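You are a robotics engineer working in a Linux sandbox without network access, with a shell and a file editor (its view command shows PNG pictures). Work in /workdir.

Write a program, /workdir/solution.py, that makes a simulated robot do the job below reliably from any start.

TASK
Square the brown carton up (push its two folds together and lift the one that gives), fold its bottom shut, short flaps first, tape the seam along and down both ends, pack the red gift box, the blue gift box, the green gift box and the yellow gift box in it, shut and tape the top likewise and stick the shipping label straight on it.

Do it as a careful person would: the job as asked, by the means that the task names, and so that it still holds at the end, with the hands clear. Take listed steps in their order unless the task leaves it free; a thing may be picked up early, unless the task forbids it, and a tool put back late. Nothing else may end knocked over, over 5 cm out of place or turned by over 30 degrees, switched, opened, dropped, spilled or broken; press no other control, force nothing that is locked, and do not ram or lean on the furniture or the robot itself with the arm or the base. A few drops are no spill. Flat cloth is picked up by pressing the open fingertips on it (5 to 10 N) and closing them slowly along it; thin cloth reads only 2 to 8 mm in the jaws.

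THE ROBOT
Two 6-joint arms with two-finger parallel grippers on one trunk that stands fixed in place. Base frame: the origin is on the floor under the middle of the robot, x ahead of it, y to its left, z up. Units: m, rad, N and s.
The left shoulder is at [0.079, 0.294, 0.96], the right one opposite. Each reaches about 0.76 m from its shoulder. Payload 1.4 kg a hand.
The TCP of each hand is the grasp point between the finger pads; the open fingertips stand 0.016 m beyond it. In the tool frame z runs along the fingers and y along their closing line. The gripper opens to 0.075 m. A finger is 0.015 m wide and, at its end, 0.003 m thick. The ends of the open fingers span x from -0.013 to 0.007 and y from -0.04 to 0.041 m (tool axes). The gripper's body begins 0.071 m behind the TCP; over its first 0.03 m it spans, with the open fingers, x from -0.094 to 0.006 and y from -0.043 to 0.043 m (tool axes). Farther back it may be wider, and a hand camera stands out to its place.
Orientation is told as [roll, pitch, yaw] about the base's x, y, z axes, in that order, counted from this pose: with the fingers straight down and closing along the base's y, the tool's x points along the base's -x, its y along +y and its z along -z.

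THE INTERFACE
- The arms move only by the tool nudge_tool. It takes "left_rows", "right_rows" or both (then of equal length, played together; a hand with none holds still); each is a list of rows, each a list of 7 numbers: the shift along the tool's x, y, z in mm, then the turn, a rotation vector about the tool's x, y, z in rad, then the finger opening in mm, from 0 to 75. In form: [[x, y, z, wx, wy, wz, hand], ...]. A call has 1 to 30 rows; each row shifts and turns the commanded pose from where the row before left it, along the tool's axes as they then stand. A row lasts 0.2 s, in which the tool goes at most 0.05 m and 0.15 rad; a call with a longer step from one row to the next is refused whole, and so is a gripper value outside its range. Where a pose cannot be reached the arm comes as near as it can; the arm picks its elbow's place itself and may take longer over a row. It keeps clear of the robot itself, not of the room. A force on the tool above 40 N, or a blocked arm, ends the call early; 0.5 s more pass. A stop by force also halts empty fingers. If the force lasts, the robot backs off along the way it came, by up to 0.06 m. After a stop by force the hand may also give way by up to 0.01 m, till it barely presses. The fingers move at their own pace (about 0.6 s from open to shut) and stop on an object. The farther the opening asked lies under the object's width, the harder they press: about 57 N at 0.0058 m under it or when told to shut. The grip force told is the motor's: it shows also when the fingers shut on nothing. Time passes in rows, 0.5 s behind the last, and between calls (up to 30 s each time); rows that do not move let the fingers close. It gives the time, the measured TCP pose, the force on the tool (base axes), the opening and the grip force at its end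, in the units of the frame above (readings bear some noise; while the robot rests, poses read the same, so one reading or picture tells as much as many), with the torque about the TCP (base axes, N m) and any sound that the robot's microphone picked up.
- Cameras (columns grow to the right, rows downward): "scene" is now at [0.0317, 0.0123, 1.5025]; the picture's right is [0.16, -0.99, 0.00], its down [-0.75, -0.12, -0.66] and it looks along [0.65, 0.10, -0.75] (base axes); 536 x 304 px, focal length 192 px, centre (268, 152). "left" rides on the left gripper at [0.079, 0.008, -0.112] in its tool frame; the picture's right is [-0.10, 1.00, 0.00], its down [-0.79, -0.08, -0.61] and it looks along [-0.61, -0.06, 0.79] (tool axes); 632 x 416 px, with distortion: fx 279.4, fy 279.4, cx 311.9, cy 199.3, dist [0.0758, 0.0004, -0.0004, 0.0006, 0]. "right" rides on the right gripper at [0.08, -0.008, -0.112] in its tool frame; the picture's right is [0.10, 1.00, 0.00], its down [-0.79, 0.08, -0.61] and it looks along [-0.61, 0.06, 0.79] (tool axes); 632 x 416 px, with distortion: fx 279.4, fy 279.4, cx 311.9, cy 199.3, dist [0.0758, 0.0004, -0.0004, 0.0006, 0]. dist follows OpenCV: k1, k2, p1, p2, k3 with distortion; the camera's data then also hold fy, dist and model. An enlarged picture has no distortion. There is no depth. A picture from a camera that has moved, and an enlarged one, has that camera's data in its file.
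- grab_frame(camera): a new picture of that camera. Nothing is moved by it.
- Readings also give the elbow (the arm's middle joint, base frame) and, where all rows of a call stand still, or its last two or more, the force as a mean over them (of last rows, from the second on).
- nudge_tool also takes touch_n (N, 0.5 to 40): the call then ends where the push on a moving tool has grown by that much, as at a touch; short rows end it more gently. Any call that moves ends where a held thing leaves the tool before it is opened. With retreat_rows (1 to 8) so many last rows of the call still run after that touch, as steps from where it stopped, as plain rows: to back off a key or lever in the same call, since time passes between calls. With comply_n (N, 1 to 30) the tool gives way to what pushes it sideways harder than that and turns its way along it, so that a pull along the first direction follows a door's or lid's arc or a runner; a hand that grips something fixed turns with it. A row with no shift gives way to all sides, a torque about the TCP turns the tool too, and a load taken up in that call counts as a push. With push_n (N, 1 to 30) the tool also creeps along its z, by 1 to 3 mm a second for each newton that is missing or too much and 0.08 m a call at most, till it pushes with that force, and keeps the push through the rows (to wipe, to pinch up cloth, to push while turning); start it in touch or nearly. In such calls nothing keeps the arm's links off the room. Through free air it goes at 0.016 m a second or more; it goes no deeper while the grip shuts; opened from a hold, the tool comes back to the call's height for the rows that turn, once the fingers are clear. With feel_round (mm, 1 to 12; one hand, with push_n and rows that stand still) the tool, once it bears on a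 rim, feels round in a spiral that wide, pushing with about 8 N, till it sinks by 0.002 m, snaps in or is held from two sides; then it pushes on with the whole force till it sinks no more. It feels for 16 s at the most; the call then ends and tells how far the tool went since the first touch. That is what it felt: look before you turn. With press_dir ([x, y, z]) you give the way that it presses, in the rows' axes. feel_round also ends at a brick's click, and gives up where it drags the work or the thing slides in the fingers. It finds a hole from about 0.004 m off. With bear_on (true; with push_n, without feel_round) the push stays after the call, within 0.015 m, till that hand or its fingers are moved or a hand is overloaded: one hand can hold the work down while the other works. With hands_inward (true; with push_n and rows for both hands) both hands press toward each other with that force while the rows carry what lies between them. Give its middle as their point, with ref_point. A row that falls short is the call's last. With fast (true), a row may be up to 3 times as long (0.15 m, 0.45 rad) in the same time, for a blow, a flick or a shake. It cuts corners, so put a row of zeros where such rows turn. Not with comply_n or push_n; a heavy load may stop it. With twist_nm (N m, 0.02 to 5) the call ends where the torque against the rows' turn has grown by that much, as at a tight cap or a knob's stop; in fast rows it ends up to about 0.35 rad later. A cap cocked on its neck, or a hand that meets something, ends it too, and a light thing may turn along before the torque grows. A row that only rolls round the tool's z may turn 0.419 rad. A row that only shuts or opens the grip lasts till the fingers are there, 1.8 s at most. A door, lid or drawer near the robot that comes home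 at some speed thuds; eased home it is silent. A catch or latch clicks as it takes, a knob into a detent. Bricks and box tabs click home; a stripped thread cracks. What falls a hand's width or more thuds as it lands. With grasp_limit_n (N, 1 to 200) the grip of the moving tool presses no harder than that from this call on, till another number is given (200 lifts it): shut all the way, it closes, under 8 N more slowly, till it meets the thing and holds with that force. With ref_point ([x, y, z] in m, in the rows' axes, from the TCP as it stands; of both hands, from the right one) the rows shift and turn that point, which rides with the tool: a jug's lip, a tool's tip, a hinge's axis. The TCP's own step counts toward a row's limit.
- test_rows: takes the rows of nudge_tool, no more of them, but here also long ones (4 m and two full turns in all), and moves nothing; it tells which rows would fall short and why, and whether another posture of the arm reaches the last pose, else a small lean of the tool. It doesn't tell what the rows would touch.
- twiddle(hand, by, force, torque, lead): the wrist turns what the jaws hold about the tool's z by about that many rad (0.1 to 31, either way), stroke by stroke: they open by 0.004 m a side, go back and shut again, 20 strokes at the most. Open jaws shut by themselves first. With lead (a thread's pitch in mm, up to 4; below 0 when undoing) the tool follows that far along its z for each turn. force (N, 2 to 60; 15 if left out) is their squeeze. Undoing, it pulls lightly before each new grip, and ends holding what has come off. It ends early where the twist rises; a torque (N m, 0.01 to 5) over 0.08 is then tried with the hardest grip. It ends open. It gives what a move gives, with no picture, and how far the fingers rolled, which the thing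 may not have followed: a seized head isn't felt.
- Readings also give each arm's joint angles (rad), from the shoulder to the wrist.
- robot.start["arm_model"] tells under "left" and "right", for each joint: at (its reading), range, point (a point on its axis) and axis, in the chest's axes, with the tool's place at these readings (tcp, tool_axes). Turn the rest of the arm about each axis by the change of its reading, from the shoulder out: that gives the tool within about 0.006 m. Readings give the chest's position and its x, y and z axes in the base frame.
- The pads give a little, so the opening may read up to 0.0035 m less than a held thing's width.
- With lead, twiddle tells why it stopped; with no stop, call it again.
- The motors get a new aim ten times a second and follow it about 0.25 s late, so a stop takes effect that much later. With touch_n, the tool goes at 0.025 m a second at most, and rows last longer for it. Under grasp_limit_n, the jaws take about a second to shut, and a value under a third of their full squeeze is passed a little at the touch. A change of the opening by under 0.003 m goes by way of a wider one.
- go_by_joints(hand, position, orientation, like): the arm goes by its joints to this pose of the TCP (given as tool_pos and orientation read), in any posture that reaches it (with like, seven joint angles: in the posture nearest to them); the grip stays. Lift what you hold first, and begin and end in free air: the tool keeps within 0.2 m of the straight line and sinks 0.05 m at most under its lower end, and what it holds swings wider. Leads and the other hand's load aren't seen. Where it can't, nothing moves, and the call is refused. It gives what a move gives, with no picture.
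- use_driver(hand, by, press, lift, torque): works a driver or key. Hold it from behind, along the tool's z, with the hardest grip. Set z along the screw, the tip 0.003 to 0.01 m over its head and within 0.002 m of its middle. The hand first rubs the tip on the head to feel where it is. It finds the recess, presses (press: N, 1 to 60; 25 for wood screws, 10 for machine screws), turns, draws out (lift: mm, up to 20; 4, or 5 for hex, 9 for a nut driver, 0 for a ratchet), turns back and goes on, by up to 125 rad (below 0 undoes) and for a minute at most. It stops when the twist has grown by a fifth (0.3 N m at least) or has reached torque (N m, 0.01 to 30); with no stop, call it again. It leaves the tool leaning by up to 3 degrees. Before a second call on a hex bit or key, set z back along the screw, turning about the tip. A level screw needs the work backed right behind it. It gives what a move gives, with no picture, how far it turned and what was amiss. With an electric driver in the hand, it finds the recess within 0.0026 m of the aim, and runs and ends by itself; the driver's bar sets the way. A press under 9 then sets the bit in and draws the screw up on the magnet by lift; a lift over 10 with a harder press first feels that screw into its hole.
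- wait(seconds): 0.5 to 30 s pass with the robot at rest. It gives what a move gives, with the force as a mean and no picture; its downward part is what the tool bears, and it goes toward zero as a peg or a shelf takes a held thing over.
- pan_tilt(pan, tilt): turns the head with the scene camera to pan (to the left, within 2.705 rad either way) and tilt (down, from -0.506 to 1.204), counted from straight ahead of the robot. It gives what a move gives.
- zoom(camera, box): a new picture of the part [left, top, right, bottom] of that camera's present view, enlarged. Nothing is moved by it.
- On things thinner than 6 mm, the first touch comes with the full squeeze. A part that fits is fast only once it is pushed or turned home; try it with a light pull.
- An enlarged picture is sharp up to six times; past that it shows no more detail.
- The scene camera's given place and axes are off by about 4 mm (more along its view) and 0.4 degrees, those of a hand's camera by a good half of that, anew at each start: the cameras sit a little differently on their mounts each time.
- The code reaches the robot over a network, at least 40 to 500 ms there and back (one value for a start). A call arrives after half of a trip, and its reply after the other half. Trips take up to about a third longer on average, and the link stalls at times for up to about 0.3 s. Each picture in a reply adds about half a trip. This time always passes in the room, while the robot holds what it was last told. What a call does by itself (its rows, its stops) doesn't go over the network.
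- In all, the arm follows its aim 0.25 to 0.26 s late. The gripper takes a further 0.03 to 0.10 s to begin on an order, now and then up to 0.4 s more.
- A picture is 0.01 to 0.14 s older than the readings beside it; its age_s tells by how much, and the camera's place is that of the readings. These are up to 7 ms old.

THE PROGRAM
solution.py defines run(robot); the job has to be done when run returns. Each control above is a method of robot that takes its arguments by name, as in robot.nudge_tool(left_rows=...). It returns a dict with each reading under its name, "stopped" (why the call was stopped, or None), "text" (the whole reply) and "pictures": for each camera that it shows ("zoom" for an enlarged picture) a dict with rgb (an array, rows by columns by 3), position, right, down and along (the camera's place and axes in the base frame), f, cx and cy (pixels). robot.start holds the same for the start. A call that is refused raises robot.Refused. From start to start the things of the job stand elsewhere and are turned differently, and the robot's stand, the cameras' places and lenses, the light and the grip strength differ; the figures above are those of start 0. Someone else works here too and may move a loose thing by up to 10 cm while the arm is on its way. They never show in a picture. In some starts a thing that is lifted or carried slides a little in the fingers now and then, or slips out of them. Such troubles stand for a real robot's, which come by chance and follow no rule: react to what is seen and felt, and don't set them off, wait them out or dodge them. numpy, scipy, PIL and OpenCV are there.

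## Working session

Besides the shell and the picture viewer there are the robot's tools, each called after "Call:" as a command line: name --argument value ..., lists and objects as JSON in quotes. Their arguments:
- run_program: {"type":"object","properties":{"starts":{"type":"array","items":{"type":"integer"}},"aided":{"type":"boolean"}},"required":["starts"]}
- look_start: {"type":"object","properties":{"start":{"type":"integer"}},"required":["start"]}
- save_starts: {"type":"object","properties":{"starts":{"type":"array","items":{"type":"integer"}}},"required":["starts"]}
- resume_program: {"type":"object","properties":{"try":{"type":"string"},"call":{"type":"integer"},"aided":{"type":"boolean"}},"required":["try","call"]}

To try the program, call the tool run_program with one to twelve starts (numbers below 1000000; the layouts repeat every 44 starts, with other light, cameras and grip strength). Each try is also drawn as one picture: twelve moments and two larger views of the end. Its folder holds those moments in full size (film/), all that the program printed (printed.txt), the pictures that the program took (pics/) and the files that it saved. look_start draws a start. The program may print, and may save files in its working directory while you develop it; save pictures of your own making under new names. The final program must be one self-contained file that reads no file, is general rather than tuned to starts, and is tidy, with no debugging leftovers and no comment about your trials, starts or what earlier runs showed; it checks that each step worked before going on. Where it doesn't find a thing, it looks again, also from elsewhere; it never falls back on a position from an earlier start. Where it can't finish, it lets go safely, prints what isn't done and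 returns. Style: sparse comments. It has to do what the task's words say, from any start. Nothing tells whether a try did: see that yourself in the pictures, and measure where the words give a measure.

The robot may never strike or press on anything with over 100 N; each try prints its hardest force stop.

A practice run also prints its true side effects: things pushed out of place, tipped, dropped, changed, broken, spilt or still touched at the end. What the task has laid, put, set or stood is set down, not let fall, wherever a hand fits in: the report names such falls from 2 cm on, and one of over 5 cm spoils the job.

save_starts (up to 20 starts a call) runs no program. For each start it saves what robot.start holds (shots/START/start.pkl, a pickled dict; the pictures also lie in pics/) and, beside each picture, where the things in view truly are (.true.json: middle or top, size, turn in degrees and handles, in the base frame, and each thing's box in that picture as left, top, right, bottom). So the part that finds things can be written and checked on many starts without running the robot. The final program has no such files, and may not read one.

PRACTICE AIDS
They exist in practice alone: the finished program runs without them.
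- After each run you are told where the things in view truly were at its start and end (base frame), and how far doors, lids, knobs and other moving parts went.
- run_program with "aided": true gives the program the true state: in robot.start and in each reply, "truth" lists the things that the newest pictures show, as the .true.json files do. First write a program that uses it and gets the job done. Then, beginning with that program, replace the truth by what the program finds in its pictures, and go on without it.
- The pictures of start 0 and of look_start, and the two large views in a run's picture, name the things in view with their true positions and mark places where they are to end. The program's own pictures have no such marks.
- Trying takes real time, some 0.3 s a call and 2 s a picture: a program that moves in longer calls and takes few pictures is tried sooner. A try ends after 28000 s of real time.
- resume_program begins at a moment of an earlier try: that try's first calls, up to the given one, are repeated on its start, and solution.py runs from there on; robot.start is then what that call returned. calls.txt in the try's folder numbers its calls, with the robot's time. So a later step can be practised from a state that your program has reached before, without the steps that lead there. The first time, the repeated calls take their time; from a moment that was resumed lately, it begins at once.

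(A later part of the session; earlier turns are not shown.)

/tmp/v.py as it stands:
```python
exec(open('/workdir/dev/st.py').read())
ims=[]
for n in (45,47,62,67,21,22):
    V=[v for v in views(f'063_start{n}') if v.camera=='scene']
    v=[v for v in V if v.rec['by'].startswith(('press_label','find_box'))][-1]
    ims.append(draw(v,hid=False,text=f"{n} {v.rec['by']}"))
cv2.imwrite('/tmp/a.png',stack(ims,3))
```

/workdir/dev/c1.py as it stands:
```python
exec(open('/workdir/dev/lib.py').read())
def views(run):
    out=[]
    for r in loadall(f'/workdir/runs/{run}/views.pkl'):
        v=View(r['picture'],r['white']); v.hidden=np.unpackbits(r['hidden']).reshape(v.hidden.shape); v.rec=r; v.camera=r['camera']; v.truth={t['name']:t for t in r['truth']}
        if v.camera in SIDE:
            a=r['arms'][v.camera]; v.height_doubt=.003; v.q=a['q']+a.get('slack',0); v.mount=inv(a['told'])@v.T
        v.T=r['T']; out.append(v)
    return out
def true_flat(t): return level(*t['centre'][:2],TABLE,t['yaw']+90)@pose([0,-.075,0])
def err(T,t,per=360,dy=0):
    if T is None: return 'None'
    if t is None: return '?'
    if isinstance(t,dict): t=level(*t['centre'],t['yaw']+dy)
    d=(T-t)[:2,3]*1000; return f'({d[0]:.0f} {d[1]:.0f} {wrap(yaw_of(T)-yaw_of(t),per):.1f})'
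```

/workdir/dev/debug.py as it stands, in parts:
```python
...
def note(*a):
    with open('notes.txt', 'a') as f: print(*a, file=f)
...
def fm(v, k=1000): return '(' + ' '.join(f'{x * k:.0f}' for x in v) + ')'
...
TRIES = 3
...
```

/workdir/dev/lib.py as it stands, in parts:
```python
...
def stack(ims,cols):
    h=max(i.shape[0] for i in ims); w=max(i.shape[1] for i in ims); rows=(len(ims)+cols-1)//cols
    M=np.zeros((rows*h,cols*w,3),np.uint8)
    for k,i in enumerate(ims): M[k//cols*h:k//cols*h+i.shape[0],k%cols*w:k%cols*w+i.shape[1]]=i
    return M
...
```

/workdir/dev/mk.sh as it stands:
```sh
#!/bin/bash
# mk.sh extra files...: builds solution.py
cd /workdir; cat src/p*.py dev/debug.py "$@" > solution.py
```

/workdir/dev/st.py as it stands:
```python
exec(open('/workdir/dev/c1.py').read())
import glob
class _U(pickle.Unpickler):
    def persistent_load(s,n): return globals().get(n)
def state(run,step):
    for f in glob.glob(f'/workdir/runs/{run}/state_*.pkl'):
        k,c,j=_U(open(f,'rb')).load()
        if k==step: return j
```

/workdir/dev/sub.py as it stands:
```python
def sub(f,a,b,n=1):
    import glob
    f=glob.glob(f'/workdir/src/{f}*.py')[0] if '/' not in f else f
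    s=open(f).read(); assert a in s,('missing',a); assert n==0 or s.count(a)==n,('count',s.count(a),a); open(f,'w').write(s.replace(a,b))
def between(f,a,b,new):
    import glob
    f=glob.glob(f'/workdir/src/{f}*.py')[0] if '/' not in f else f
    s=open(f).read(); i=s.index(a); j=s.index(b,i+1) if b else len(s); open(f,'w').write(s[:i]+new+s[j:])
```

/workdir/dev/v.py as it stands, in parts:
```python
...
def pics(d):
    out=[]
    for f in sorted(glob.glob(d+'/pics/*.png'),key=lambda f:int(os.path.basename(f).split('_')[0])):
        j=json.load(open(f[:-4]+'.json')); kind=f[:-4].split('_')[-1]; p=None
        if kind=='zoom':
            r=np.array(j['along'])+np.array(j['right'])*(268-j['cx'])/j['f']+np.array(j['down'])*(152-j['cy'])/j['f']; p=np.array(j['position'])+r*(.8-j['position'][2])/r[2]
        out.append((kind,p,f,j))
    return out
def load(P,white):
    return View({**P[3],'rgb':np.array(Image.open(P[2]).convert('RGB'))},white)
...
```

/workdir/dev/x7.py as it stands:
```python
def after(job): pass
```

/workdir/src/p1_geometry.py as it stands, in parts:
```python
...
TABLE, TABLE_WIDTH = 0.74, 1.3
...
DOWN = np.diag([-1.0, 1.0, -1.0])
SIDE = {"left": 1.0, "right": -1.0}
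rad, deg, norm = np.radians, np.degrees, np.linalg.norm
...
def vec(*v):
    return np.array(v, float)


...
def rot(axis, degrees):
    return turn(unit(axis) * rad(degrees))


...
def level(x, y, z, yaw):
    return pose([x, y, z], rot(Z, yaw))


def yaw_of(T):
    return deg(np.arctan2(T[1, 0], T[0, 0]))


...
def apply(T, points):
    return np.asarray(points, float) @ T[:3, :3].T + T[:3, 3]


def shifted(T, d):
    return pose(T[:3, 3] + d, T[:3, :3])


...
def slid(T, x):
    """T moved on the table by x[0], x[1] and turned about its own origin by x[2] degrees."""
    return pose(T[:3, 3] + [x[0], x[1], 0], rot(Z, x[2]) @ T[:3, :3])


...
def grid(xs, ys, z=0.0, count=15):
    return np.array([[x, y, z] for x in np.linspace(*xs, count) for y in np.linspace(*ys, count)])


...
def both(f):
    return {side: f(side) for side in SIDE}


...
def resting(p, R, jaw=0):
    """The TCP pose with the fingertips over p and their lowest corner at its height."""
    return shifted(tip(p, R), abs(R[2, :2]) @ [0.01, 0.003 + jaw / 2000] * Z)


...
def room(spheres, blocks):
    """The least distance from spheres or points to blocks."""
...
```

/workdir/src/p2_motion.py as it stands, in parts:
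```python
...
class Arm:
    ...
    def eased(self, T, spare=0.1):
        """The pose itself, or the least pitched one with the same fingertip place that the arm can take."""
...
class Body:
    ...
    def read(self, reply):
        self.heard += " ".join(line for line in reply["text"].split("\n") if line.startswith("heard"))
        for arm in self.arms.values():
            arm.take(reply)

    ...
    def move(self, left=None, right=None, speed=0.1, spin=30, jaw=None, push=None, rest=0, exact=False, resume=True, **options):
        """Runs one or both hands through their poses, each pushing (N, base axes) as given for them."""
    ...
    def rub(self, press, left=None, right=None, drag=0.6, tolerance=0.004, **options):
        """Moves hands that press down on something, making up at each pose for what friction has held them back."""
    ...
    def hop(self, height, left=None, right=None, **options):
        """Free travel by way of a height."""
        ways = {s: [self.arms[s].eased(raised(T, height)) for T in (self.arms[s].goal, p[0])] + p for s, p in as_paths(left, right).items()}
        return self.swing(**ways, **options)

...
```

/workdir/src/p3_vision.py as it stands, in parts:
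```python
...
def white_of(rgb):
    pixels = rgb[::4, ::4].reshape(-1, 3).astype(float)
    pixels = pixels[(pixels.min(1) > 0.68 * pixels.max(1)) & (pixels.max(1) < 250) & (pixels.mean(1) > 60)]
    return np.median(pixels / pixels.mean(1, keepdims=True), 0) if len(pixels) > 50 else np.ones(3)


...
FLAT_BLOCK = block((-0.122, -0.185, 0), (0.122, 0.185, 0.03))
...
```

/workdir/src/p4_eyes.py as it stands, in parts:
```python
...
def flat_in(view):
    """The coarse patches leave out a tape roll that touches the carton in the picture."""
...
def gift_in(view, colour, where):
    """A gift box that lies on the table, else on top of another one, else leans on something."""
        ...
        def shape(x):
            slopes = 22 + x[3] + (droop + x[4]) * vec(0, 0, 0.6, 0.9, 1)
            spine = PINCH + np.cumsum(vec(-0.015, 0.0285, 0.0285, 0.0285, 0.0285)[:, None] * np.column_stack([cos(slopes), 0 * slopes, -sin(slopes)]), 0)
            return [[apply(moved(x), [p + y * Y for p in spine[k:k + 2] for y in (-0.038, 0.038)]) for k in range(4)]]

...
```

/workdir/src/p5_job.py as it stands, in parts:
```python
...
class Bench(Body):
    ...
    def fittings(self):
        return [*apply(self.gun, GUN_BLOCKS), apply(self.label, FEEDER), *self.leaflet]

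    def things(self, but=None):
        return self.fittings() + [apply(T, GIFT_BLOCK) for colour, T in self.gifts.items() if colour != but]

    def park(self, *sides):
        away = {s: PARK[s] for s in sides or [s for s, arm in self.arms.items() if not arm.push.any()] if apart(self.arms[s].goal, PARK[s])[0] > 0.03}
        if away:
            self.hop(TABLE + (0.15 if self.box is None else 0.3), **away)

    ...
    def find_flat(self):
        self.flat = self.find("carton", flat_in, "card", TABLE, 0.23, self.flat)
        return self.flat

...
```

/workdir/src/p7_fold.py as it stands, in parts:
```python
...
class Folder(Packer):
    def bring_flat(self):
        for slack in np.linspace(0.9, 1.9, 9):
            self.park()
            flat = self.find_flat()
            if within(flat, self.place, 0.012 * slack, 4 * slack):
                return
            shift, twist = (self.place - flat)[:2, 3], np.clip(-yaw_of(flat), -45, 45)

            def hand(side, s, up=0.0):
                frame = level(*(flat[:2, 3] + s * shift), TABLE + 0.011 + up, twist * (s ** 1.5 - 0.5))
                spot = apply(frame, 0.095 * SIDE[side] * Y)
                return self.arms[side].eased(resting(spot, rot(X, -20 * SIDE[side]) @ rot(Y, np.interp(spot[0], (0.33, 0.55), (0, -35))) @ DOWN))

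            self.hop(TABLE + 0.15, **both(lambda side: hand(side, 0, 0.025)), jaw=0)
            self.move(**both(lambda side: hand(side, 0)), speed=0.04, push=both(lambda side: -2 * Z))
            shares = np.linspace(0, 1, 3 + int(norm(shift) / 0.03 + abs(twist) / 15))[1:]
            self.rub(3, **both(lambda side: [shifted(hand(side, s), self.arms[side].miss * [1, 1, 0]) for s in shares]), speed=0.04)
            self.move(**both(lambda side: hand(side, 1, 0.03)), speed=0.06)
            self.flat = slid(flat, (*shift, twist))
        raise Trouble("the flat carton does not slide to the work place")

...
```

View /tmp/a.png

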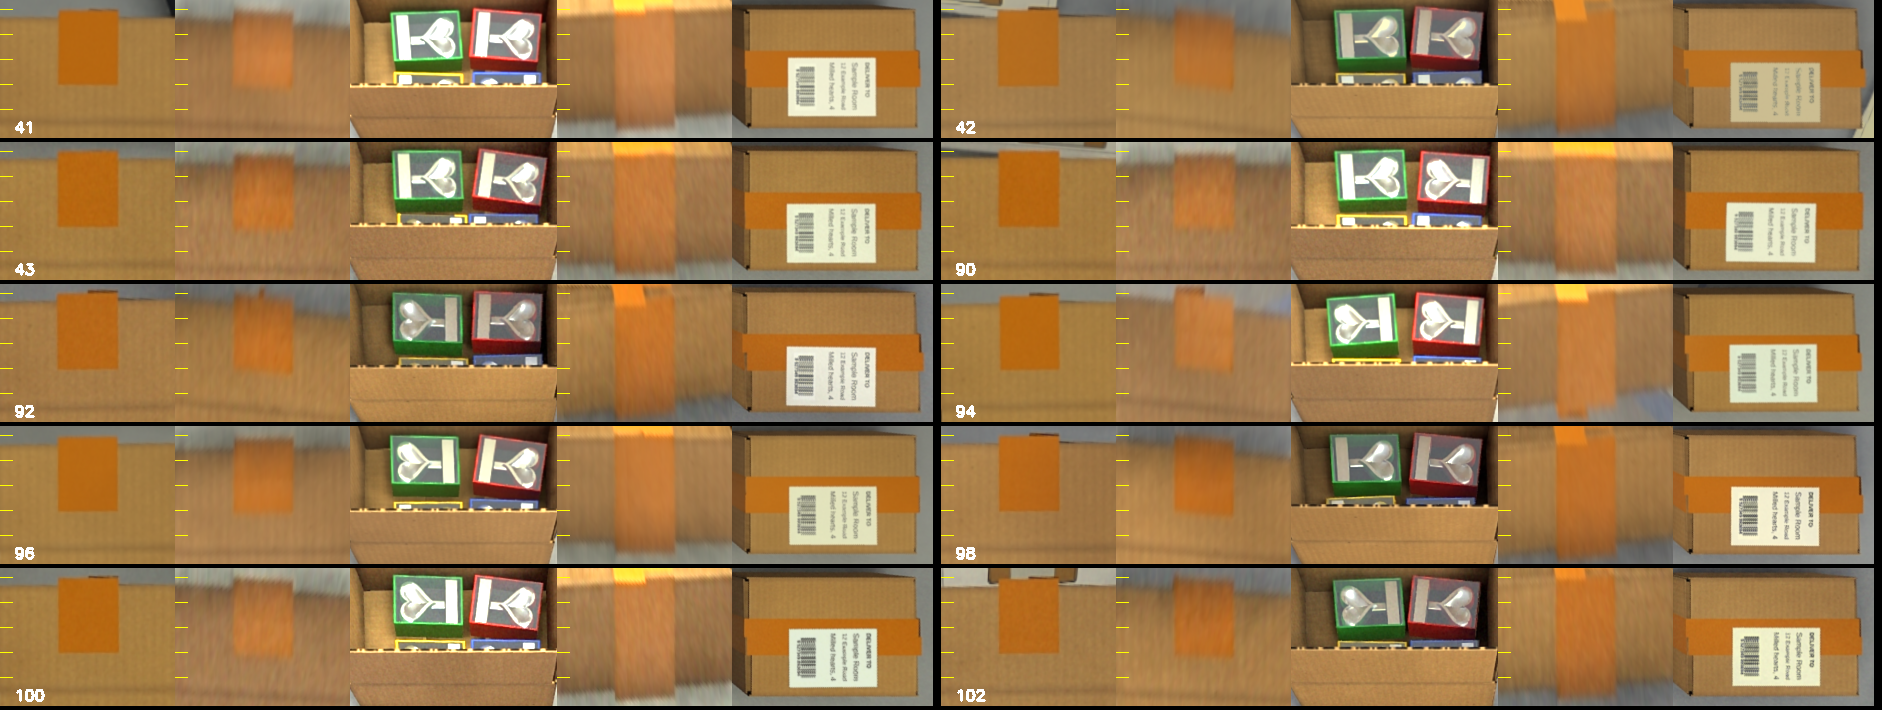

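```bash
cd /workdir && ls runs/069_start41 runs/069_start41/film; sed -n 60,68p runs/069_start41/calls.txt | cut -c1-260; cat > dev/v2.py <<'E'
exec(open('/workdir/dev/v.py').read().split('rows=[]')[0])
d='/workdir/runs/'+sys.argv[1]
P=pics(d); white=white_of(np.array(Image.open([p for p in P if p[0]=='scene'][0][2]).convert('RGB')))
for p in P[:int(sys.argv[2])]:
    if p[0]=='zoom' and p[3]['f']<700 and abs(p[1][1])<.2:
        T=flat_in(load(p,white))
        if T is not None: print(os.path.basename(p[2])[:3],(T[:2,3]*1000).round(),round(yaw_of(T),1),end=' | ')
E
python3 dev/v2.py 069_start41 130; grep -n -i "stop" runs/069_start102/calls.txt | cut -c1-300 | head -3
```

```text
runs/069_start41:
calls.txt
film
film.png
pics
printed.txt
solution.py

runs/069_start41/film:
00_0s.png
01_50s.png
02_96s.png
03_135s.png
04_215s.png
05_329s.png
06_541s.png
07_672s.png
08_829s.png
09_1023s.png
10_1270s.png
11_1522s.png
60 102.2 s pan_tilt
61 102.4 s grab_frame
62 102.6 s zoom
63 104.2 s pan_tilt
64 104.4 s grab_frame
65 104.6 s zoom
66 105.3 s zoom
67 105.9 s zoom
68 106.5 s zoom
005 [483.  58.] 32.8 | 006 [483.  58.] 32.9 | 032 [483.  58.] 32.9 | 057 [483.  58.] 32.9 | 083 [483.  58.] 32.9 | 084 [483.  58.] 32.8 | 104 [445. -11.] 27.4 | 119 [440. -17.] 29.0 | 133 [437. -21.] 30.0 | 147 [434. -25.] 31.1 | 161 [431. -27.] 31.4 | 175 [430. -30.] 32.1 | 188 [429. -31.] 32.4 | 202 [428. -33.] 32.8 | 218 [427. -34.] 33.2 | 219 [427. -34.] 33.1 | 232 [426. -35.] 33.2 | 246 [425. -36.] 33.4 | 259 [425. -37.] 33.7 | 272 [423. -38.] 33.4 | 284 [421. -39.] 33.5 | 297 [420. -41.] 33.6 | 310 [419. -41.] 33.6 | 323 [416. -43.] 33.4 | 339 [415. -43.] 33.3 | 340 [415. -44.] 33.3 | 351 [416. -72.] 6.3 | 358 [414. -74.] 2.1 | 396 [513. -24.] 89.3 | 415 [461. -30.] 108.3 | 
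```

```bash
cd /workdir && rm -f /tmp/a.png; python3 - <<'E'
exec(open('/workdir/dev/lib.py').read())
d='runs/069_start41/'
fs=[d+'film/04_215s.png',d+'film/05_329s.png']+[glob.glob(d+f'pics/{k}_*.png')[0] for k in ('084','104','340','351')]
ims=[cv2.imread(f) for f in fs]; ims=[cv2.resize(i,(600,int(i.shape[0]*600/i.shape[1]))) for i in ims]
cv2.imwrite('/tmp/a.png',stack(ims,3))
E
sed -n '104,120p;339,352p' runs/069_start41/calls.txt | tr '\n' ';'
```

```text
104 165.4 s nudge_tool;105 166.7 s nudge_tool;106 168.1 s nudge_tool;107 169.5 s nudge_tool;108 170.8 s nudge_tool;109 171.7 s nudge_tool;110 173.2 s nudge_tool;111 177.6 s nudge_tool;112 177.7 s zoom;113 182.0 s nudge_tool;114 183.5 s nudge_tool;115 184.8 s nudge_tool;116 186.2 s nudge_tool;117 187.5 s nudge_tool;118 188.7 s nudge_tool;119 190.0 s nudge_tool;120 191.1 s nudge_tool;339 581.6 s zoom;340 588.3 s nudge_tool;341 590.0 s nudge_tool;342 591.9 s nudge_tool;343 598.4 s nudge_tool;344 599.7 s nudge_tool;345 601.2 s nudge_tool;346 602.4 s nudge_tool;347 603.9 s nudge_tool;348 604.1 s zoom;349 609.3 s nudge_tool;350 609.4 s zoom;351 613.2 s nudge_tool;352 613.4 s zoom;
```

View /tmp/a.png

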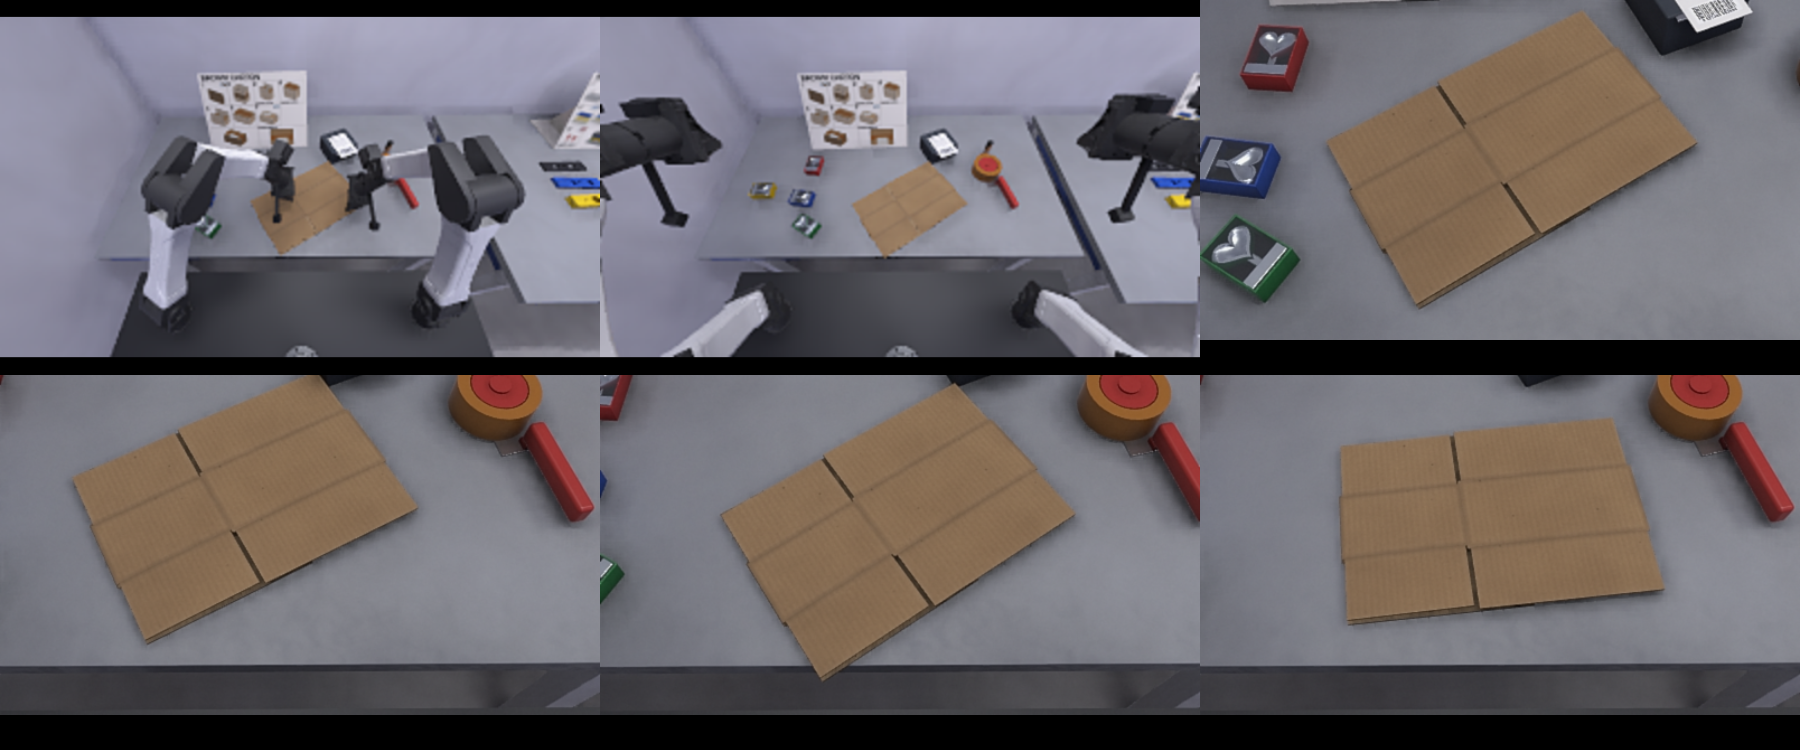

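```bash
cd /workdir && cat > dev/x14.py <<'E'
UPTO=3; TRIES=1
E
bash dev/mk.sh dev/x7.py dev/x14.py
```

```text
(no output)
```

Call:
run_program --starts '[41,102]' --aided true

```text
start 41: the program ran to its end; ended at 307 s after 188 calls; force stops 0; side effects: none; picture: runs/070_start41/film.png
truly, at the start (base frame, m): brown carton middle [0.448, 0.123, 0.742], turned -58.0 degrees; red gift box middle [0.609, 0.358, 0.756], turned -95.0 degrees; brown carton inside top [0.414, 0.102, 0.818], turned -58.0 degrees; blue gift box middle [0.451, 0.372, 0.756], turned 172.0 degrees; green gift box middle [0.34, 0.33, 0.756], turned -30.0 degrees; yellow gift box middle [0.485, 0.53, 0.756], turned -180.0 degrees; shipping label middle [0.664, -0.173, 0.815], turned -67.0 degrees; brown carton front bottom flap middle [0.377, 0.079, 0.742], turned to 0.0 degrees (shut 90.0, open 0.0); brown carton left bottom flap middle [0.361, 0.11, 0.748], turned to 0.0 degrees (shut 90.0, open 0.0); brown carton back bottom flap middle [0.457, -0.048, 0.751], turned to 0.0 degrees (shut 90.0, open 0.0); brown carton left wall middle [0.429, 0.153, 0.748], turned to 2.0 degrees (shut 90.0, open 0.0); brown carton back wall middle [0.528, -0.003, 0.751], turned to 178.0 degrees (shut 90.0, open 0.0); brown carton left top flap middle [0.496, 0.196, 0.748], turned to 0.0 degrees (shut 90.0, open 0.0); brown carton front top flap middle [0.518, 0.168, 0.742], turned to 0.0 degrees (shut 90.0, open 0.0); brown carton back top flap middle [0.599, 0.042, 0.751], turned to 0.0 degrees (shut 90.0, open 0.0)
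truly, at the end (base frame, m): brown carton middle [0.392, 0.032, 0.742], turned -57.0 degrees; red gift box middle [0.609, 0.358, 0.756], turned -95.0 degrees; brown carton inside top [0.359, 0.01, 0.818], turned -57.0 degrees; blue gift box middle [0.451, 0.372, 0.756], turned 172.0 degrees; green gift box middle [0.34, 0.33, 0.756], turned -30.0 degrees; yellow gift box middle [0.485, 0.53, 0.756], turned -180.0 degrees; shipping label middle [0.664, -0.173, 0.815], turned -66.0 degrees
truly, parts that move: brown carton front bottom flap turns from 90 (shut) to 0 (open) degrees: 0 at the start, 0 to 0.1 on the way, 0.1 at the end; brown carton left bottom flap turns from 90 (shut) to 0 (open) degrees: 0 at the start, 0 to 0 on the way, 0 at the end; brown carton back bottom flap turns from 90 (shut) to 0 (open) degrees: 0 at the start, -0.9 to 0.5 on the way, 0.1 at the end; brown carton left wall turns from 90 (shut) to 0 (open) degrees: 2 at the start, 2 to 2 on the way, 2 at the end; brown carton back wall turns from 90 (shut) to 0 (open) degrees: 178 at the start, 178 to 178 on the way, 178 at the end; brown carton left top flap turns from 90 (shut) to 0 (open) degrees: 0 at the start, 0 to 0 on the way, 0 at the end; brown carton front top flap turns from 90 (shut) to 0 (open) degrees: 0 at the start, 0 to 0.1 on the way, 0.1 at the end; brown carton back top flap turns from 90 (shut) to 0 (open) degrees: 0 at the start, 0 to 0 on the way, 0 at the end
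Could not square the carton: the flat carton does not slide to the work place.
GAVE UP at 2

start 102: the program ran to its end; ended at 299 s after 152 calls; force stops 0; side effects: none; picture: runs/070_start102/film.png
truly, at the start (base frame, m): brown carton middle [0.358, -0.016, 0.742], turned -113.0 degrees; red gift box middle [0.251, 0.195, 0.756], turned -155.0 degrees; brown carton inside top [0.322, -0.001, 0.818], turned -113.0 degrees; blue gift box middle [0.261, 0.391, 0.756], turned 46.0 degrees; green gift box middle [0.402, 0.288, 0.756], turned 61.0 degrees; yellow gift box middle [0.535, 0.324, 0.756], turned 74.0 degrees; shipping label middle [0.671, -0.269, 0.815], turned -92.0 degrees; brown carton back wall middle [0.299, -0.154, 0.751], turned to 178.0 degrees (shut 90.0, open 0.0); brown carton left wall middle [0.372, 0.016, 0.748], turned to 2.0 degrees (shut 90.0, open 0.0); brown carton back bottom flap middle [0.222, -0.121, 0.751], turned to 0.0 degrees (shut 90.0, open 0.0); brown carton front bottom flap middle [0.281, 0.017, 0.742], turned to 0.0 degrees (shut 90.0, open 0.0); brown carton back top flap middle [0.376, -0.187, 0.751], turned to 0.0 degrees (shut 90.0, open 0.0); brown carton left bottom flap middle [0.299, 0.048, 0.748], turned to 0.0 degrees (shut 90.0, open 0.0); brown carton front top flap middle [0.435, -0.05, 0.742], turned to 0.0 degrees (shut 90.0, open 0.0); brown carton left top flap middle [0.446, -0.016, 0.748], turned to 0.0 degrees (shut 90.0, open 0.0)
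truly, at the end (base frame, m): brown carton middle [0.43, 0.008, 0.742], turned -90.0 degrees; red gift box middle [0.555, 0.51, 0.756], turned -91.0 degrees; brown carton inside top [0.39, 0.008, 0.818], turned -90.0 degrees; blue gift box middle [0.261, 0.391, 0.756], turned 46.0 degrees; green gift box middle [0.402, 0.288, 0.756], turned 61.0 degrees; yellow gift box middle [0.281, 0.506, 0.756], turned 89.0 degrees; shipping label middle [0.671, -0.269, 0.815], turned -92.0 degrees; brown carton left bottom flap middle [0.349, 0.121, 0.819], turned to 0.0 degrees (shut 90.0, open 0.0); brown carton right bottom flap middle [0.35, -0.103, 0.819], turned to -0.0 degrees (shut 90.0, open 0.0); brown carton left wall middle [0.429, 0.121, 0.819], turned to 90.8 degrees (shut 90.0, open 0.0); brown carton right wall middle [0.43, -0.102, 0.819], turned to 90.8 degrees (shut 90.0, open 0.0); red tape gun middle [0.475, -0.455, 0.769], turned 2.0 degrees; brown carton back bottom flap middle [0.346, 0.01, 0.895], turned to 0.0 degrees (shut 90.0, open 0.0)
truly, parts that move: brown carton back wall turns from 90 (shut) to 0 (open) degrees: 178 at the start, 45 to 178 on the way, 89 at the end; brown carton left wall turns from 90 (shut) to 0 (open) degrees: 2 at the start, 2 to 135 on the way, 90.8 at the end; brown carton back bottom flap turns from 90 (shut) to 0 (open) degrees: 0 at the start, 0 to 0 on the way, 0 at the end; brown carton front bottom flap turns from 90 (shut) to 0 (open) degrees: 0 at the start, 0 to 0.1 on the way, 0.1 at the end; brown carton back top flap turns from 90 (shut) to 0 (open) degrees: 0 at the start, 0 to 0 on the way, 0 at the end; brown carton left bottom flap turns from 90 (shut) to 0 (open) degrees: 0 at the start, 0 to 0 on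 the way, 0 at the end; brown carton front top flap turns from 90 (shut) to 0 (open) degrees: 0 at the start, 0 to 0.1 on the way, 0.1 at the end; brown carton left top flap turns from 90 (shut) to 0 (open) degrees: 0 at the start, 0 to 0 on the way, 0 at the end
```

```bash
cd /workdir && cp solution_069.py solution.py; sed -n '/== 2/,$p' runs/070_start41/notes.txt | head -34 | cut -c1-170; echo; sed -n '/== 1/,/== 2/p' runs/070_start102/notes.txt | sed 's/ B(.*//' | head -40 | cut -c1-150
```

```text
== 2 square the carton @71 109s
   tube (482 61 740) 33 open 2 | 
   found carton (483 59 740) 33
 #74 bring_flat:1276 l(449 151 773) e(-7 1 -7) F(0 1 1) w0 r(499 -39 770) e(-11 -6 -11) F(1 -1 2) w0 B(483 62 732) y114 t102 w2
 #75 bring_flat:1277 l(450 151 755) e(-7 1 -0) F(-1 2 7) w0 r(503 -37 756) e(-7 -4 -1) F(-4 -2 13) w0 B(483 62 732) y114 t102 w2
 #76 bring_flat:1279 l(445 139 755) e(1 2 -0) F(3 2 2) w0 r(495 -51 755) e(2 1 -1) F(4 4 2) w0 B(478 52 732) y113 t102 w2
 #77 bring_flat:1279 l(437 123 755) e(-0 1 -0) F(-1 2 2) w0 r(482 -68 755) e(3 -0 -1) F(3 2 1) w0 B(469 37 732) y112 t102 w2
 #78 bring_flat:1279 l(433 110 754) e(-2 1 -0) F(-3 4 5) w0 r(465 -82 754) e(0 0 -1) F(4 3 2) w0 B(461 23 732) y107 t102 w2
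 #79 bring_flat:1279 l(433 96 755) e(-1 -1 -0) F(-2 3 4) w0 r(454 -98 754) e(0 -0 -2) F(4 3 2) w0 B(456 9 732) y104 t102 w2
 #80 bring_flat:1279 l(432 91 755) e(-1 7 -0) F(-3 6 6) w0 r(442 -109 753) e(3 3 -2) F(4 2 2) w0 B(455 7 732) y104 t102 w2
 #81 bring_flat:1279 l(430 77 755) e(-1 13 0) F(-2 6 7) w0 r(425 -128 753) e(3 0 -1) F(4 3 2) w0 B(452 4 732) y105 t102 w2
 #82 bring_flat:1279 l(430 58 756) e(-1 16 1) F(-4 7 8) w0 r(410 -141 753) e(4 0 -1) F(4 2 2) w0 B(449 1 732) y106 t102 w2
 #83 bring_flat:1279 l(431 41 756) e(-0 18 0) F(-3 8 8) w0 r(393 -153 752) e(4 0 -1) F(4 2 1) w0 B(448 -0 732) y106 t102 w2
 #84 bring_flat:1279 l(429 22 757) e(-1 17 0) F(-3 8 8) w0 r(351 -174 742) e(-21 -8 -11) F(2 1 -1) w0 B(446 -5 732) y108 t102 w2
 #85 bring_flat:1279 l(429 22 756) e(-2 17 -0) F(-3 8 8) w0 r(372 -168 742) e(-19 -9 -11) F(-2 -1 1) w0 B(445 -5 732) y108 t102 w2
 #86 bring_flat:1279 l(429 22 756) e(-2 17 -0) F(-3 6 9) w0 r(374 -166 742) e(-21 -9 -11) F(-2 -2 0) w0 B(445 -5 732) y108 t102 w2
 #87 bring_flat:1280 l(441 17 790) e(4 -4 5) F(1 -0 -0) w0 r(384 -162 783) e(1 -1 -1) F(2 1 -1) w0 B(445 -5 732) y108 t102 w2
 #88 park:970 l(344 360 1166) e(-1 0 2) F(1 -2 -2) w0 r(346 -364 1164) e(1 -4 -1) F(0 0 -2) w0 
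   found carton (446 -10 740) 27
 #90 bring_flat:1276 l(415 84 774) e(-9 1 -6) F(0 -0 1) w0 r(458 -104 774) e(-10 -2 -7) F(1 -1 2) w0 B(445 -5 732) y108 t102 w2
 #91 bring_flat:1277 l(415 84 754) e(-8 2 -0) F(-0 2 7) w0 r(458 -104 755) e(-9 -2 -0) F(-1 -3 7) w0 B(445 -5 732) y108 t102 w2
 #92 bring_flat:1279 l(410 79 754) e(-2 4 -0) F(2 2 4) w0 r(453 -112 754) e(4 3 -1) F(4 3 1) w0 B(443 -8 732) y109 t102 w2
 #93 bring_flat:1279 l(411 72 754) e(-3 9 -0) F(-3 5 7) w0 r(438 -127 754) e(3 1 -1) F(4 2 1) w0 B(442 -9 732) y109 t102 w2
 #94 bring_flat:1279 l(412 63 754) e(-4 15 -0) F(-4 7 9) w0 r(423 -138 753) e(1 0 -1) F(3 2 2) w0 B(441 -10 732) y109 t103 w2
 #95 bring_flat:1279 l(414 52 755) e(-5 19 0) F(-4 8 8) w0 r(412 -146 753) e(3 1 -2) F(4 1 2) w0 B(441 -10 732) y109 t102 w2
 #96 bring_flat:1279 l(418 39 755) e(-6 21 0) F(-4 8 11) w0 r(398 -155 753) e(6 3 -1) F(4 1 2) w0 B(440 -11 732) y109 t102 w2
 #97 bring_flat:1279 l(422 27 755) e(-7 23 0) F(-4 8 10) w0 r(349 -173 743) e(-24 -6 -10) F(2 0 -2) w0 B(440 -11 732) y110 t102 w2
 #98 bring_flat:1279 l(423 23 756) e(-8 22 0) F(-5 9 10) w0 r(376 -167 743) e(-21 -7 -10) F(-3 0 2) w0 B(440 -11 732) y110 t102 w2
 #99 bring_flat:1280 l(426 24 783) e(-6 2 -2) F(4 -3 -2) w0 r(386 -163 781) e(-1 -1 -2) F(3 0 -1) w0 B(440 -11 732) y110 t102 w2
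 #100 park:970 l(345 360 1166) e(0 -0 1) F(1 -1 -1) w0 r(347 -364 1164) e(2 -4 -1) F(1 1 -1) w0 
   found carton (441 -16 740) 29
 #102 bring_flat:1276 l(408 80 772) e(-9 3 -7) F(1 0 1) w0 r(455 -109 773) e(-9 -1 -7) F(-0 0 2) w0 B(440 -11 732) y110 t102 w2
 #103 bring_flat:1277 l(409 80 754) e(-8 3 -0) F(-1 2 7) w0 r(454 -110 755) e(-10 -2 -0) F(-2 -1 8) w0 B(440 -11 732) y110 t102 w2
 #104 bring_flat:1279 l(406 76 754) e(-1 6 0) F(2 2 4) w0 r(447 -119 754) e(3 2 -1) F(4 2 1) w0 B(439 -13 732) y110 t102 w2

== 1 make room @67 118s
   found red gift box (247 188 756) -65
   found blue gift box (257 382 756) -43
   found green gift box (397 280 756) -30
   found yellow gift box (528 314 756) -15
 #72 pick:1122 l(547 308 824) e(1 -1 -5) F(-3 -0 -0) w75
 #74 pick:1129 l(547 312 786) e(-3 -2 -4) F(1 -0 0) w75
 #75 pick:1130 l(548 311 787) e(-2 -3 -3) F(5 0 0) w75
 #76 pick:1130 l(551 312 790) e(1 -2 1) F(2 -0 0) w75
 #77 pick:1131 l(547 312 755) e(-3 -2 -4) F(-4 -0 -0) w75
 #78 pick:1134 l(547 312 755) e(-3 -2 -5) F(-2 0 -0) w56
 #79 pick:1137 l(552 312 803) e(2 -2 -6) F(-0 -1 -3) w56
 #80 shift:1161 l(293 502 807) e(-5 -5 -3) F(0 -1 -0) w56 
 #81 put:1144 l(294 503 755) e(-4 -4 -4) F(1 0 0) w56 
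 #82 put:1147 l(295 503 754) e(-3 -4 -3) F(1 -0 6) w56 
 #83 put:1148 l(295 503 754) e(-3 -4 -5) F(-0 -1 0) w56 
 #84 put:1149 l(295 503 754) e(-3 -4 -5) F(0 -0 -0) w75 
 #85 put:1150 l(301 508 797) e(3 1 -2) F(0 -0 -2) w75 
 #86 park:970 l(343 361 1163) e(-2 1 -2) F(-0 -0 -1) w75 
   found red gift box (247 188 756) -65
   found blue gift box (257 382 756) -43
   found green gift box (397 280 756) -29
   found yellow gift box (278 495 756) -3
 #91 pick:1122 l(252 175 827) e(-2 4 -2) F(0 1 2) w75
 #93 pick:1129 l(250 178 786) e(-5 3 -1) F(-0 0 -1) w75
 #94 pick:1130 l(254 176 787) e(-1 1 -0) F(0 -1 0) w75
 #95 pick:1131 l(250 178 755) e(-4 3 -2) F(-1 0 -0) w75
 #96 pick:1134 l(251 178 755) e(-4 3 -2) F(-1 -1 -0) w56
 #97 pick:1137 l(256 175 808) e(1 0 -3) F(-1 -1 -3) w56
 #98 shift:1161 l(566 506 798) e(-2 -1 -13) F(-7 -4 -1) w56 
 #99 put:1144 l(566 507 761) e(-2 0 2) F(0 0 6) w56 
 #100 put:1147 l(566 507 759) e(-2 0 2) F(-1 -0 10) w56 
 #101 put:1148 l(566 507 760) e(-2 0 0) F(-1 -0 2) w56 
 #102 put:1149 l(566 507 760) e(-2 0 0) F(1 0 -1) w74 
 #103 put:1150 l(569 509 798) e(1 2 -1) F(2 -0 -2) w74 
 #104 park:970 l(345 361 1172) e(0 1 7) F(0 -1 -2) w74 
   found red gift box (549 498 756) 1
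   found blue gift box (257 382 756) -43
   found green gift box (397 280 756) -29
   found yellow gift box (278 495 756) -2
```

```bash
cd /workdir && n=$(grep -n go_by runs/069_start102/calls.txt | head -1 | cut -d: -f1); sed -n "$((n-34)),$((n+8))p" runs/069_start102/calls.txt | sed 's/ s nudge_tool//' | tr '\n' ';'; echo; ls runs/069_start102/pics | sed -n '36,56p' | grep png | tr '\n' ' '; ls runs/069_start102/film; for d in runs/06[0-5]_start*; do [ -f $d/notes.txt ] && echo -n "$(grep -c 'found carton' $d/notes.txt) "; done
```

```text
61 113.2 s pan_tilt;62 113.6 s grab_frame;63 114.1 s zoom;64 116.5 s pan_tilt;65 116.8 s grab_frame;66 117.3 s zoom;67 118.2 s zoom;68 119.1 s zoom;69 120.0 s zoom;70 121.3 s zoom;71 126.4;72 126.7 s grab_frame;73 129.3;74 131.0;75 132.7;76 134.9;77 136.9;78 138.8;79 143.5;80 145.7;81 147.2;82 148.8;83 151.3;84 152.9;85 156.4;86 156.8 s zoom;87 157.7 s zoom;88 158.6 s zoom;89 159.9 s zoom;90 164.3;91 164.7 s grab_frame;92 167.3;93 168.9;94 171.6;95 172.6 s go_by_joints;96 173.7 s go_by_joints;97 175.2;98 176.6;99 178.7;100 182.2;101 182.6 s zoom;102 183.4 s zoom;103 184.3 s zoom;
038_right.png 041_right.png 044_right.png 046_right.png 049_right.png 051_right.png 054_right.png 056_right.png 059_zoom.png 061_scene.png 062_zoom.png 00_0s.png
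01_45s.png
02_88s.png
03_126s.png
04_200s.png
05_318s.png
06_442s.png
07_616s.png
08_765s.png
09_953s.png
10_1118s.png
11_1328s.png
6 6 6 6 5 8 5 8 5 5 3 3 3 3 3 3 3 3 3 3 5 6 5 5 5 7 7 6 6 5 7 5 6 5 5 5 5 5 5 7 8 5 5 5 5 7 5 5 6 5 
```

```bash
cd /workdir && cat > /tmp/t.py <<'E'
exec(open('/workdir/dev/v.py').read().split('rows=[]')[0])
P=pics('/workdir/runs/069_start102'); white=white_of(np.array(Image.open([p for p in P if p[0]=='scene'][0][2]).convert('RGB')))
ims=[]
for p in P:
    n=int(os.path.basename(p[2]).split('_')[0])
    if 95<n<125:
        if p[0]=='left': ims.append(cv2.imread(p[2])); print(n,'left',p[3]['position'])
        if p[0]=='zoom' and p[1][0]<.3 and p[1][1]<.27:
            T=gift_in(load(p,white),'red',lambda T:True); print(n,T is not None and (T[:3,3],yaw_of(T))); ims.append(cv2.imread(p[2]))
cv2.imwrite('/tmp/a.png',stack(ims[:3],3))
E
rm -f /tmp/a.png; python3 /tmp/t.py
```

```text
104 (array([0.2457, 0.1885, 0.756 ]), np.float64(-64.6470032685541))
110 left [0.2051, 0.2916, 0.9155]
122 (array([0.3122, 0.1965, 0.756 ]), np.float64(-64.85741440586969))
```

```bash
cd /workdir && cat > dev/x15.py <<'E'
UPTO=2
def after(self):
    for name,roll,spin,jaw,press,pitch in (('old',20,0,0,3,0),('level',0,0,0,3,0),('jaw30',0,0,30,3,0),('pitch-20',0,0,0,3,-20),('press7',20,0,0,7,0),('roll35',35,0,0,3,0),('level6',0,0,0,6,0),('old',20,0,0,3,0)):
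        self.park(); flat=self.find_flat()
        goal=self.place if yaw_of(flat)>15 else level(.44,-.02,TABLE,30)
        shift, twist = (goal - flat)[:2, 3], yaw_of(goal)-yaw_of(flat)
        def hand(side, s, up=0.0):
            frame = level(*(flat[:2, 3] + s * shift), TABLE + 0.011 + up, 15+twist * (s ** 1.5 - 0.5) if name!='old' else twist * (s ** 1.5 - 0.5))
            spot = apply(frame, 0.095 * SIDE[side] * Y)
            return self.arms[side].eased(resting(spot, rot(X, -roll * SIDE[side]) @ rot(Y, pitch+np.interp(spot[0], (0.33, 0.55), (0, -35))) @ DOWN,jaw))
        try:
            self.hop(TABLE + 0.15, **both(lambda side: hand(side, 0, 0.025)), jaw=jaw)
            self.move(**both(lambda side: hand(side, 0)), speed=0.04, push=both(lambda side: -2 * Z))
            shares = np.linspace(0, 1, 3 + int(norm(shift) / 0.03 + abs(twist) / 15))[1:]
            self.rub(press, **both(lambda side: [shifted(hand(side, s), self.arms[side].miss * [1, 1, 0]) for s in shares]), speed=0.04)
            self.move(**both(lambda side: hand(side, 1, 0.03)), speed=0.06)
        except Trouble as e: note('##',e)
        self.park(); self.flat=slid(flat, (*shift/2, twist/2)); f=self.find_flat()
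        note('##',name,'wanted',fm(shift),round(twist),'got',fm((f-flat)[:2,3]),round(yaw_of(f)-yaw_of(flat)))
E
bash dev/mk.sh dev/x7.py dev/x15.py
```

```text
(no output)
```

Call:
resume_program --try "070_start41" --call 71 --aided true

```text
start 41: the program ran to its end; ended at 284 s after 106 calls; force stops 0; side effects: none; picture: runs/071_start41/film.png
truly, at the start (base frame, m): brown carton middle [0.448, 0.123, 0.742], turned -58.0 degrees; red gift box middle [0.609, 0.358, 0.756], turned -95.0 degrees; brown carton inside top [0.414, 0.102, 0.818], turned -58.0 degrees; blue gift box middle [0.451, 0.372, 0.756], turned 172.0 degrees; green gift box middle [0.34, 0.33, 0.756], turned -30.0 degrees; yellow gift box middle [0.485, 0.53, 0.756], turned -180.0 degrees; shipping label middle [0.664, -0.173, 0.815], turned -67.0 degrees; brown carton front bottom flap middle [0.377, 0.079, 0.742], turned to 0.0 degrees (shut 90.0, open 0.0); brown carton left bottom flap middle [0.361, 0.11, 0.748], turned to 0.0 degrees (shut 90.0, open 0.0); brown carton back bottom flap middle [0.457, -0.048, 0.751], turned to 0.0 degrees (shut 90.0, open 0.0); brown carton left wall middle [0.429, 0.153, 0.748], turned to 2.0 degrees (shut 90.0, open 0.0); brown carton back wall middle [0.528, -0.003, 0.751], turned to 178.0 degrees (shut 90.0, open 0.0); brown carton left top flap middle [0.496, 0.196, 0.748], turned to 0.0 degrees (shut 90.0, open 0.0); brown carton front top flap middle [0.518, 0.168, 0.742], turned to 0.0 degrees (shut 90.0, open 0.0); brown carton back top flap middle [0.599, 0.042, 0.751], turned to 0.0 degrees (shut 90.0, open 0.0)
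truly, at the end (base frame, m): brown carton middle [0.389, 0.032, 0.742], turned -58.0 degrees; red gift box middle [0.609, 0.358, 0.756], turned -95.0 degrees; brown carton inside top [0.355, 0.011, 0.818], turned -58.0 degrees; blue gift box middle [0.451, 0.372, 0.756], turned 172.0 degrees; green gift box middle [0.34, 0.33, 0.756], turned -30.0 degrees; yellow gift box middle [0.485, 0.53, 0.756], turned -180.0 degrees; shipping label middle [0.664, -0.173, 0.815], turned -66.0 degrees
truly, parts that move: brown carton front bottom flap turns from 90 (shut) to 0 (open) degrees: 0 at the start, 0 to 0.1 on the way, 0.1 at the end; brown carton left bottom flap turns from 90 (shut) to 0 (open) degrees: 0 at the start, 0 to 0 on the way, 0 at the end; brown carton back bottom flap turns from 90 (shut) to 0 (open) degrees: 0 at the start, 0 to 0.5 on the way, 0.5 at the end; brown carton left wall turns from 90 (shut) to 0 (open) degrees: 2 at the start, 2 to 2 on the way, 2 at the end; brown carton back wall turns from 90 (shut) to 0 (open) degrees: 178 at the start, 178 to 178 on the way, 178 at the end; brown carton left top flap turns from 90 (shut) to 0 (open) degrees: 0 at the start, 0 to 0 on the way, 0 at the end; brown carton front top flap turns from 90 (shut) to 0 (open) degrees: 0 at the start, 0 to 0.1 on the way, 0.1 at the end; brown carton back top flap turns from 90 (shut) to 0 (open) degrees: 0 at the start, 0 to 0.1 on the way, -0 at the end
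```

```bash
cd /workdir && cp solution_069.py solution.py; grep '^##' runs/071_start41/notes.txt
```

```text
## old wanted (-73 -129) -33 got (-38 -69) -6
## level wanted (-35 -60) -27 got (-8 -8) 2
## jaw30 wanted (-27 -52) -29 got (-5 -6) 1
## pitch-20 wanted (-21 -46) -30 got (-0 -2) 1
## press7 wanted (-21 -44) -31 got (-2 -2) 1
## roll35 wanted (-19 -41) -32 got (-3 -3) 1
## level6 wanted (-17 -38) -32 got (-1 -1) 0
## old wanted (-16 -37) -32 got (-0 -1) 0
```

```bash
cd /workdir && cat > /tmp/e.py <<'E'
exec(open('/workdir/dev/sub.py').read())
sub('p7','''    def bring_flat(self):
''','''    def flat_stroke(self):
        """The shifts and the twist toward the work place, or those of them that must come first to clear the other things."""
        whole = vec(*(self.place - self.flat)[:2, 3], np.clip(-yaw_of(self.flat), -45, 45))
        shares, face = np.linspace(0, 1, 9)[:, None] ** [1, 1, 1.5], grid(*FLAT_BLOCK[[0, -1], :2].T, 0.01)

        def clearance(parts):
            way = whole * np.concatenate([shares * parts, parts + shares * np.subtract(1, parts)])
            return min(0.015, room(np.concatenate([apply(slid(self.flat, x), face) for x in way]), self.things())) + 0.004 * all(parts)

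        return whole * max(itertools.product((1, 0), repeat=3), key=clearance)

    def bring_flat(self):
''')
sub('p7','''            shift, twist = (self.place - flat)[:2, 3], np.clip(-yaw_of(flat), -45, 45)
''','''            shift, (twist,) = np.split(self.flat_stroke(), [2])
''')
E
python3 /tmp/e.py; cat > /tmp/t.py <<'E'
exec(open('/workdir/dev/st.py').read())
seen=set()
for d in sorted(glob.glob('runs/0[5-7]*_start*'),reverse=True):
    n=int(d.split('start')[1])%44
    if n in seen: continue
    try: j=state(d[5:],2)
    except Exception: j=None
    if j is None: continue
    seen.add(n); w=vec(*(j.place - j.flat)[:2, 3], np.clip(-yaw_of(j.flat), -45, 45)); s=j.flat_stroke()
    face=grid(*FLAT_BLOCK[[0, -1], :2].T, 0.01)
    c=lambda a,b,th:round(1000*room(np.concatenate([apply(slid(j.flat,a+(b-a)*t**vec(1,1,1.5)),face) for t in np.linspace(0,1,9)]),th))
    if c(0*w,w,j.things())<12: print(n,(w*[1000,1000,1]).round(),(s/w).round(),'whole',c(0*w,w,j.fittings()),c(0*w,w,j.things()),'now',min(c(0*w,s,j.fittings()),c(s,w,j.fittings())),min(c(0*w,s,j.things()),c(s,w,j.things())))
print(len(seen),sorted(set(range(44))-seen))
E
python3 /tmp/t.py
```

```text
41 [ -73. -128.  -33.] [1. 0. 1.] whole -10 -10 now 16 16
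24 [24. 87. -2.] [0. 1. 1.] whole 0 0 now 5 5
38 [ 25. -17. -25.] [0. 0. 1.] whole 1 1 now 14 14
40 [ 16. -16. -45.] [0. 1. 1.] whole -15 -15 now -11 -11
22 [-23. 105. -18.] [1. 1. 1.] whole -10 -10 now -10 -10
9 [-68.   5.  -3.] [1. 1. 1.] whole 6 6 now 6 6
11 [-61.  19. -11.] [1. 1. 1.] whole 1 1 now 1 1
26 [  2. -49. -26.] [0. 0. 1.] whole -10 -10 now 4 4
30 [ -6. 123. -27.] [1. 1. 1.] whole -6 -6 now -6 -6
17 [-26. 134. -21.] [1. 1. 1.] whole -10 -10 now -10 -10
7 [-100.   31.   -5.] [1. 1. 1.] whole -3 -3 now -3 -3
42 [42, 43]
```

```bash
cd /workdir && cat >> /tmp/t.py <<'E'
E
sed -i 's/^    if c(0\*w,w,j.things())<12:.*/    if c(0*w,w,j.things())<2: print(n,(s\/w).round(),[[round(1000*room(apply(slid(j.flat,w*t**vec(1,1,1.5)),face),th)) for t in np.linspace(0,1,6)] for th in (j.fittings()[:3],j.fittings()[3:4],j.fittings()[4:])])/' /tmp/t.py; python3 /tmp/t.py
```

```text
41 [1. 0. 1.] [[147, 130, 123, 111, 83, 46], [38, 23, 4, -10, 23, 53], [16, 48, 86, 123, 151, 167]]
24 [0. 1. 1.] [[102, 118, 133, 149, 164, 179], [8, -1, 5, 11, 16, 23], [208, 203, 198, 193, 189, 185]]
38 [0. 0. 1.] [[165, 165, 161, 152, 140, 123], [31, 21, 9, 4, 18, 32], [98, 98, 96, 92, 86, 75]]
40 [0. 1. 1.] [[314, 299, 274, 247, 227, 220], [94, 79, 55, 29, 18, 33], [21, 11, -1, -11, -15, -11]]
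22 [1. 1. 1.] [[129, 149, 169, 186, 201, 212], [-10, -10, 3, 20, 41, 63], [133, 142, 154, 169, 187, 208]]
11 [1. 1. 1.] [[162, 169, 178, 187, 194, 198], [1, 6, 9, 10, 10, 25], [12, 23, 36, 51, 66, 82]]
26 [0. 0. 1.] [[155, 149, 144, 137, 127, 110], [23, 10, -4, 0, 16, 31], [141, 151, 167, 182, 194, 200]]
30 [1. 1. 1.] [[-6, 21, 47, 68, 87, 100], [24, 36, 50, 67, 88, 113], [115, 108, 105, 105, 110, 117]]
17 [1. 1. 1.] [[46, 76, 111, 146, 180, 206], [-10, -3, 18, 35, 56, 81], [60, 61, 72, 88, 109, 132]]
7 [1. 1. 1.] [[79, 88, 96, 103, 110, 114], [-3, 18, 40, 62, 85, 108], [24, 42, 64, 86, 110, 134]]
42 [42, 43]
```

```bash
cd /workdir && bash dev/mk.sh dev/x7.py
```

```text
(no output)
```

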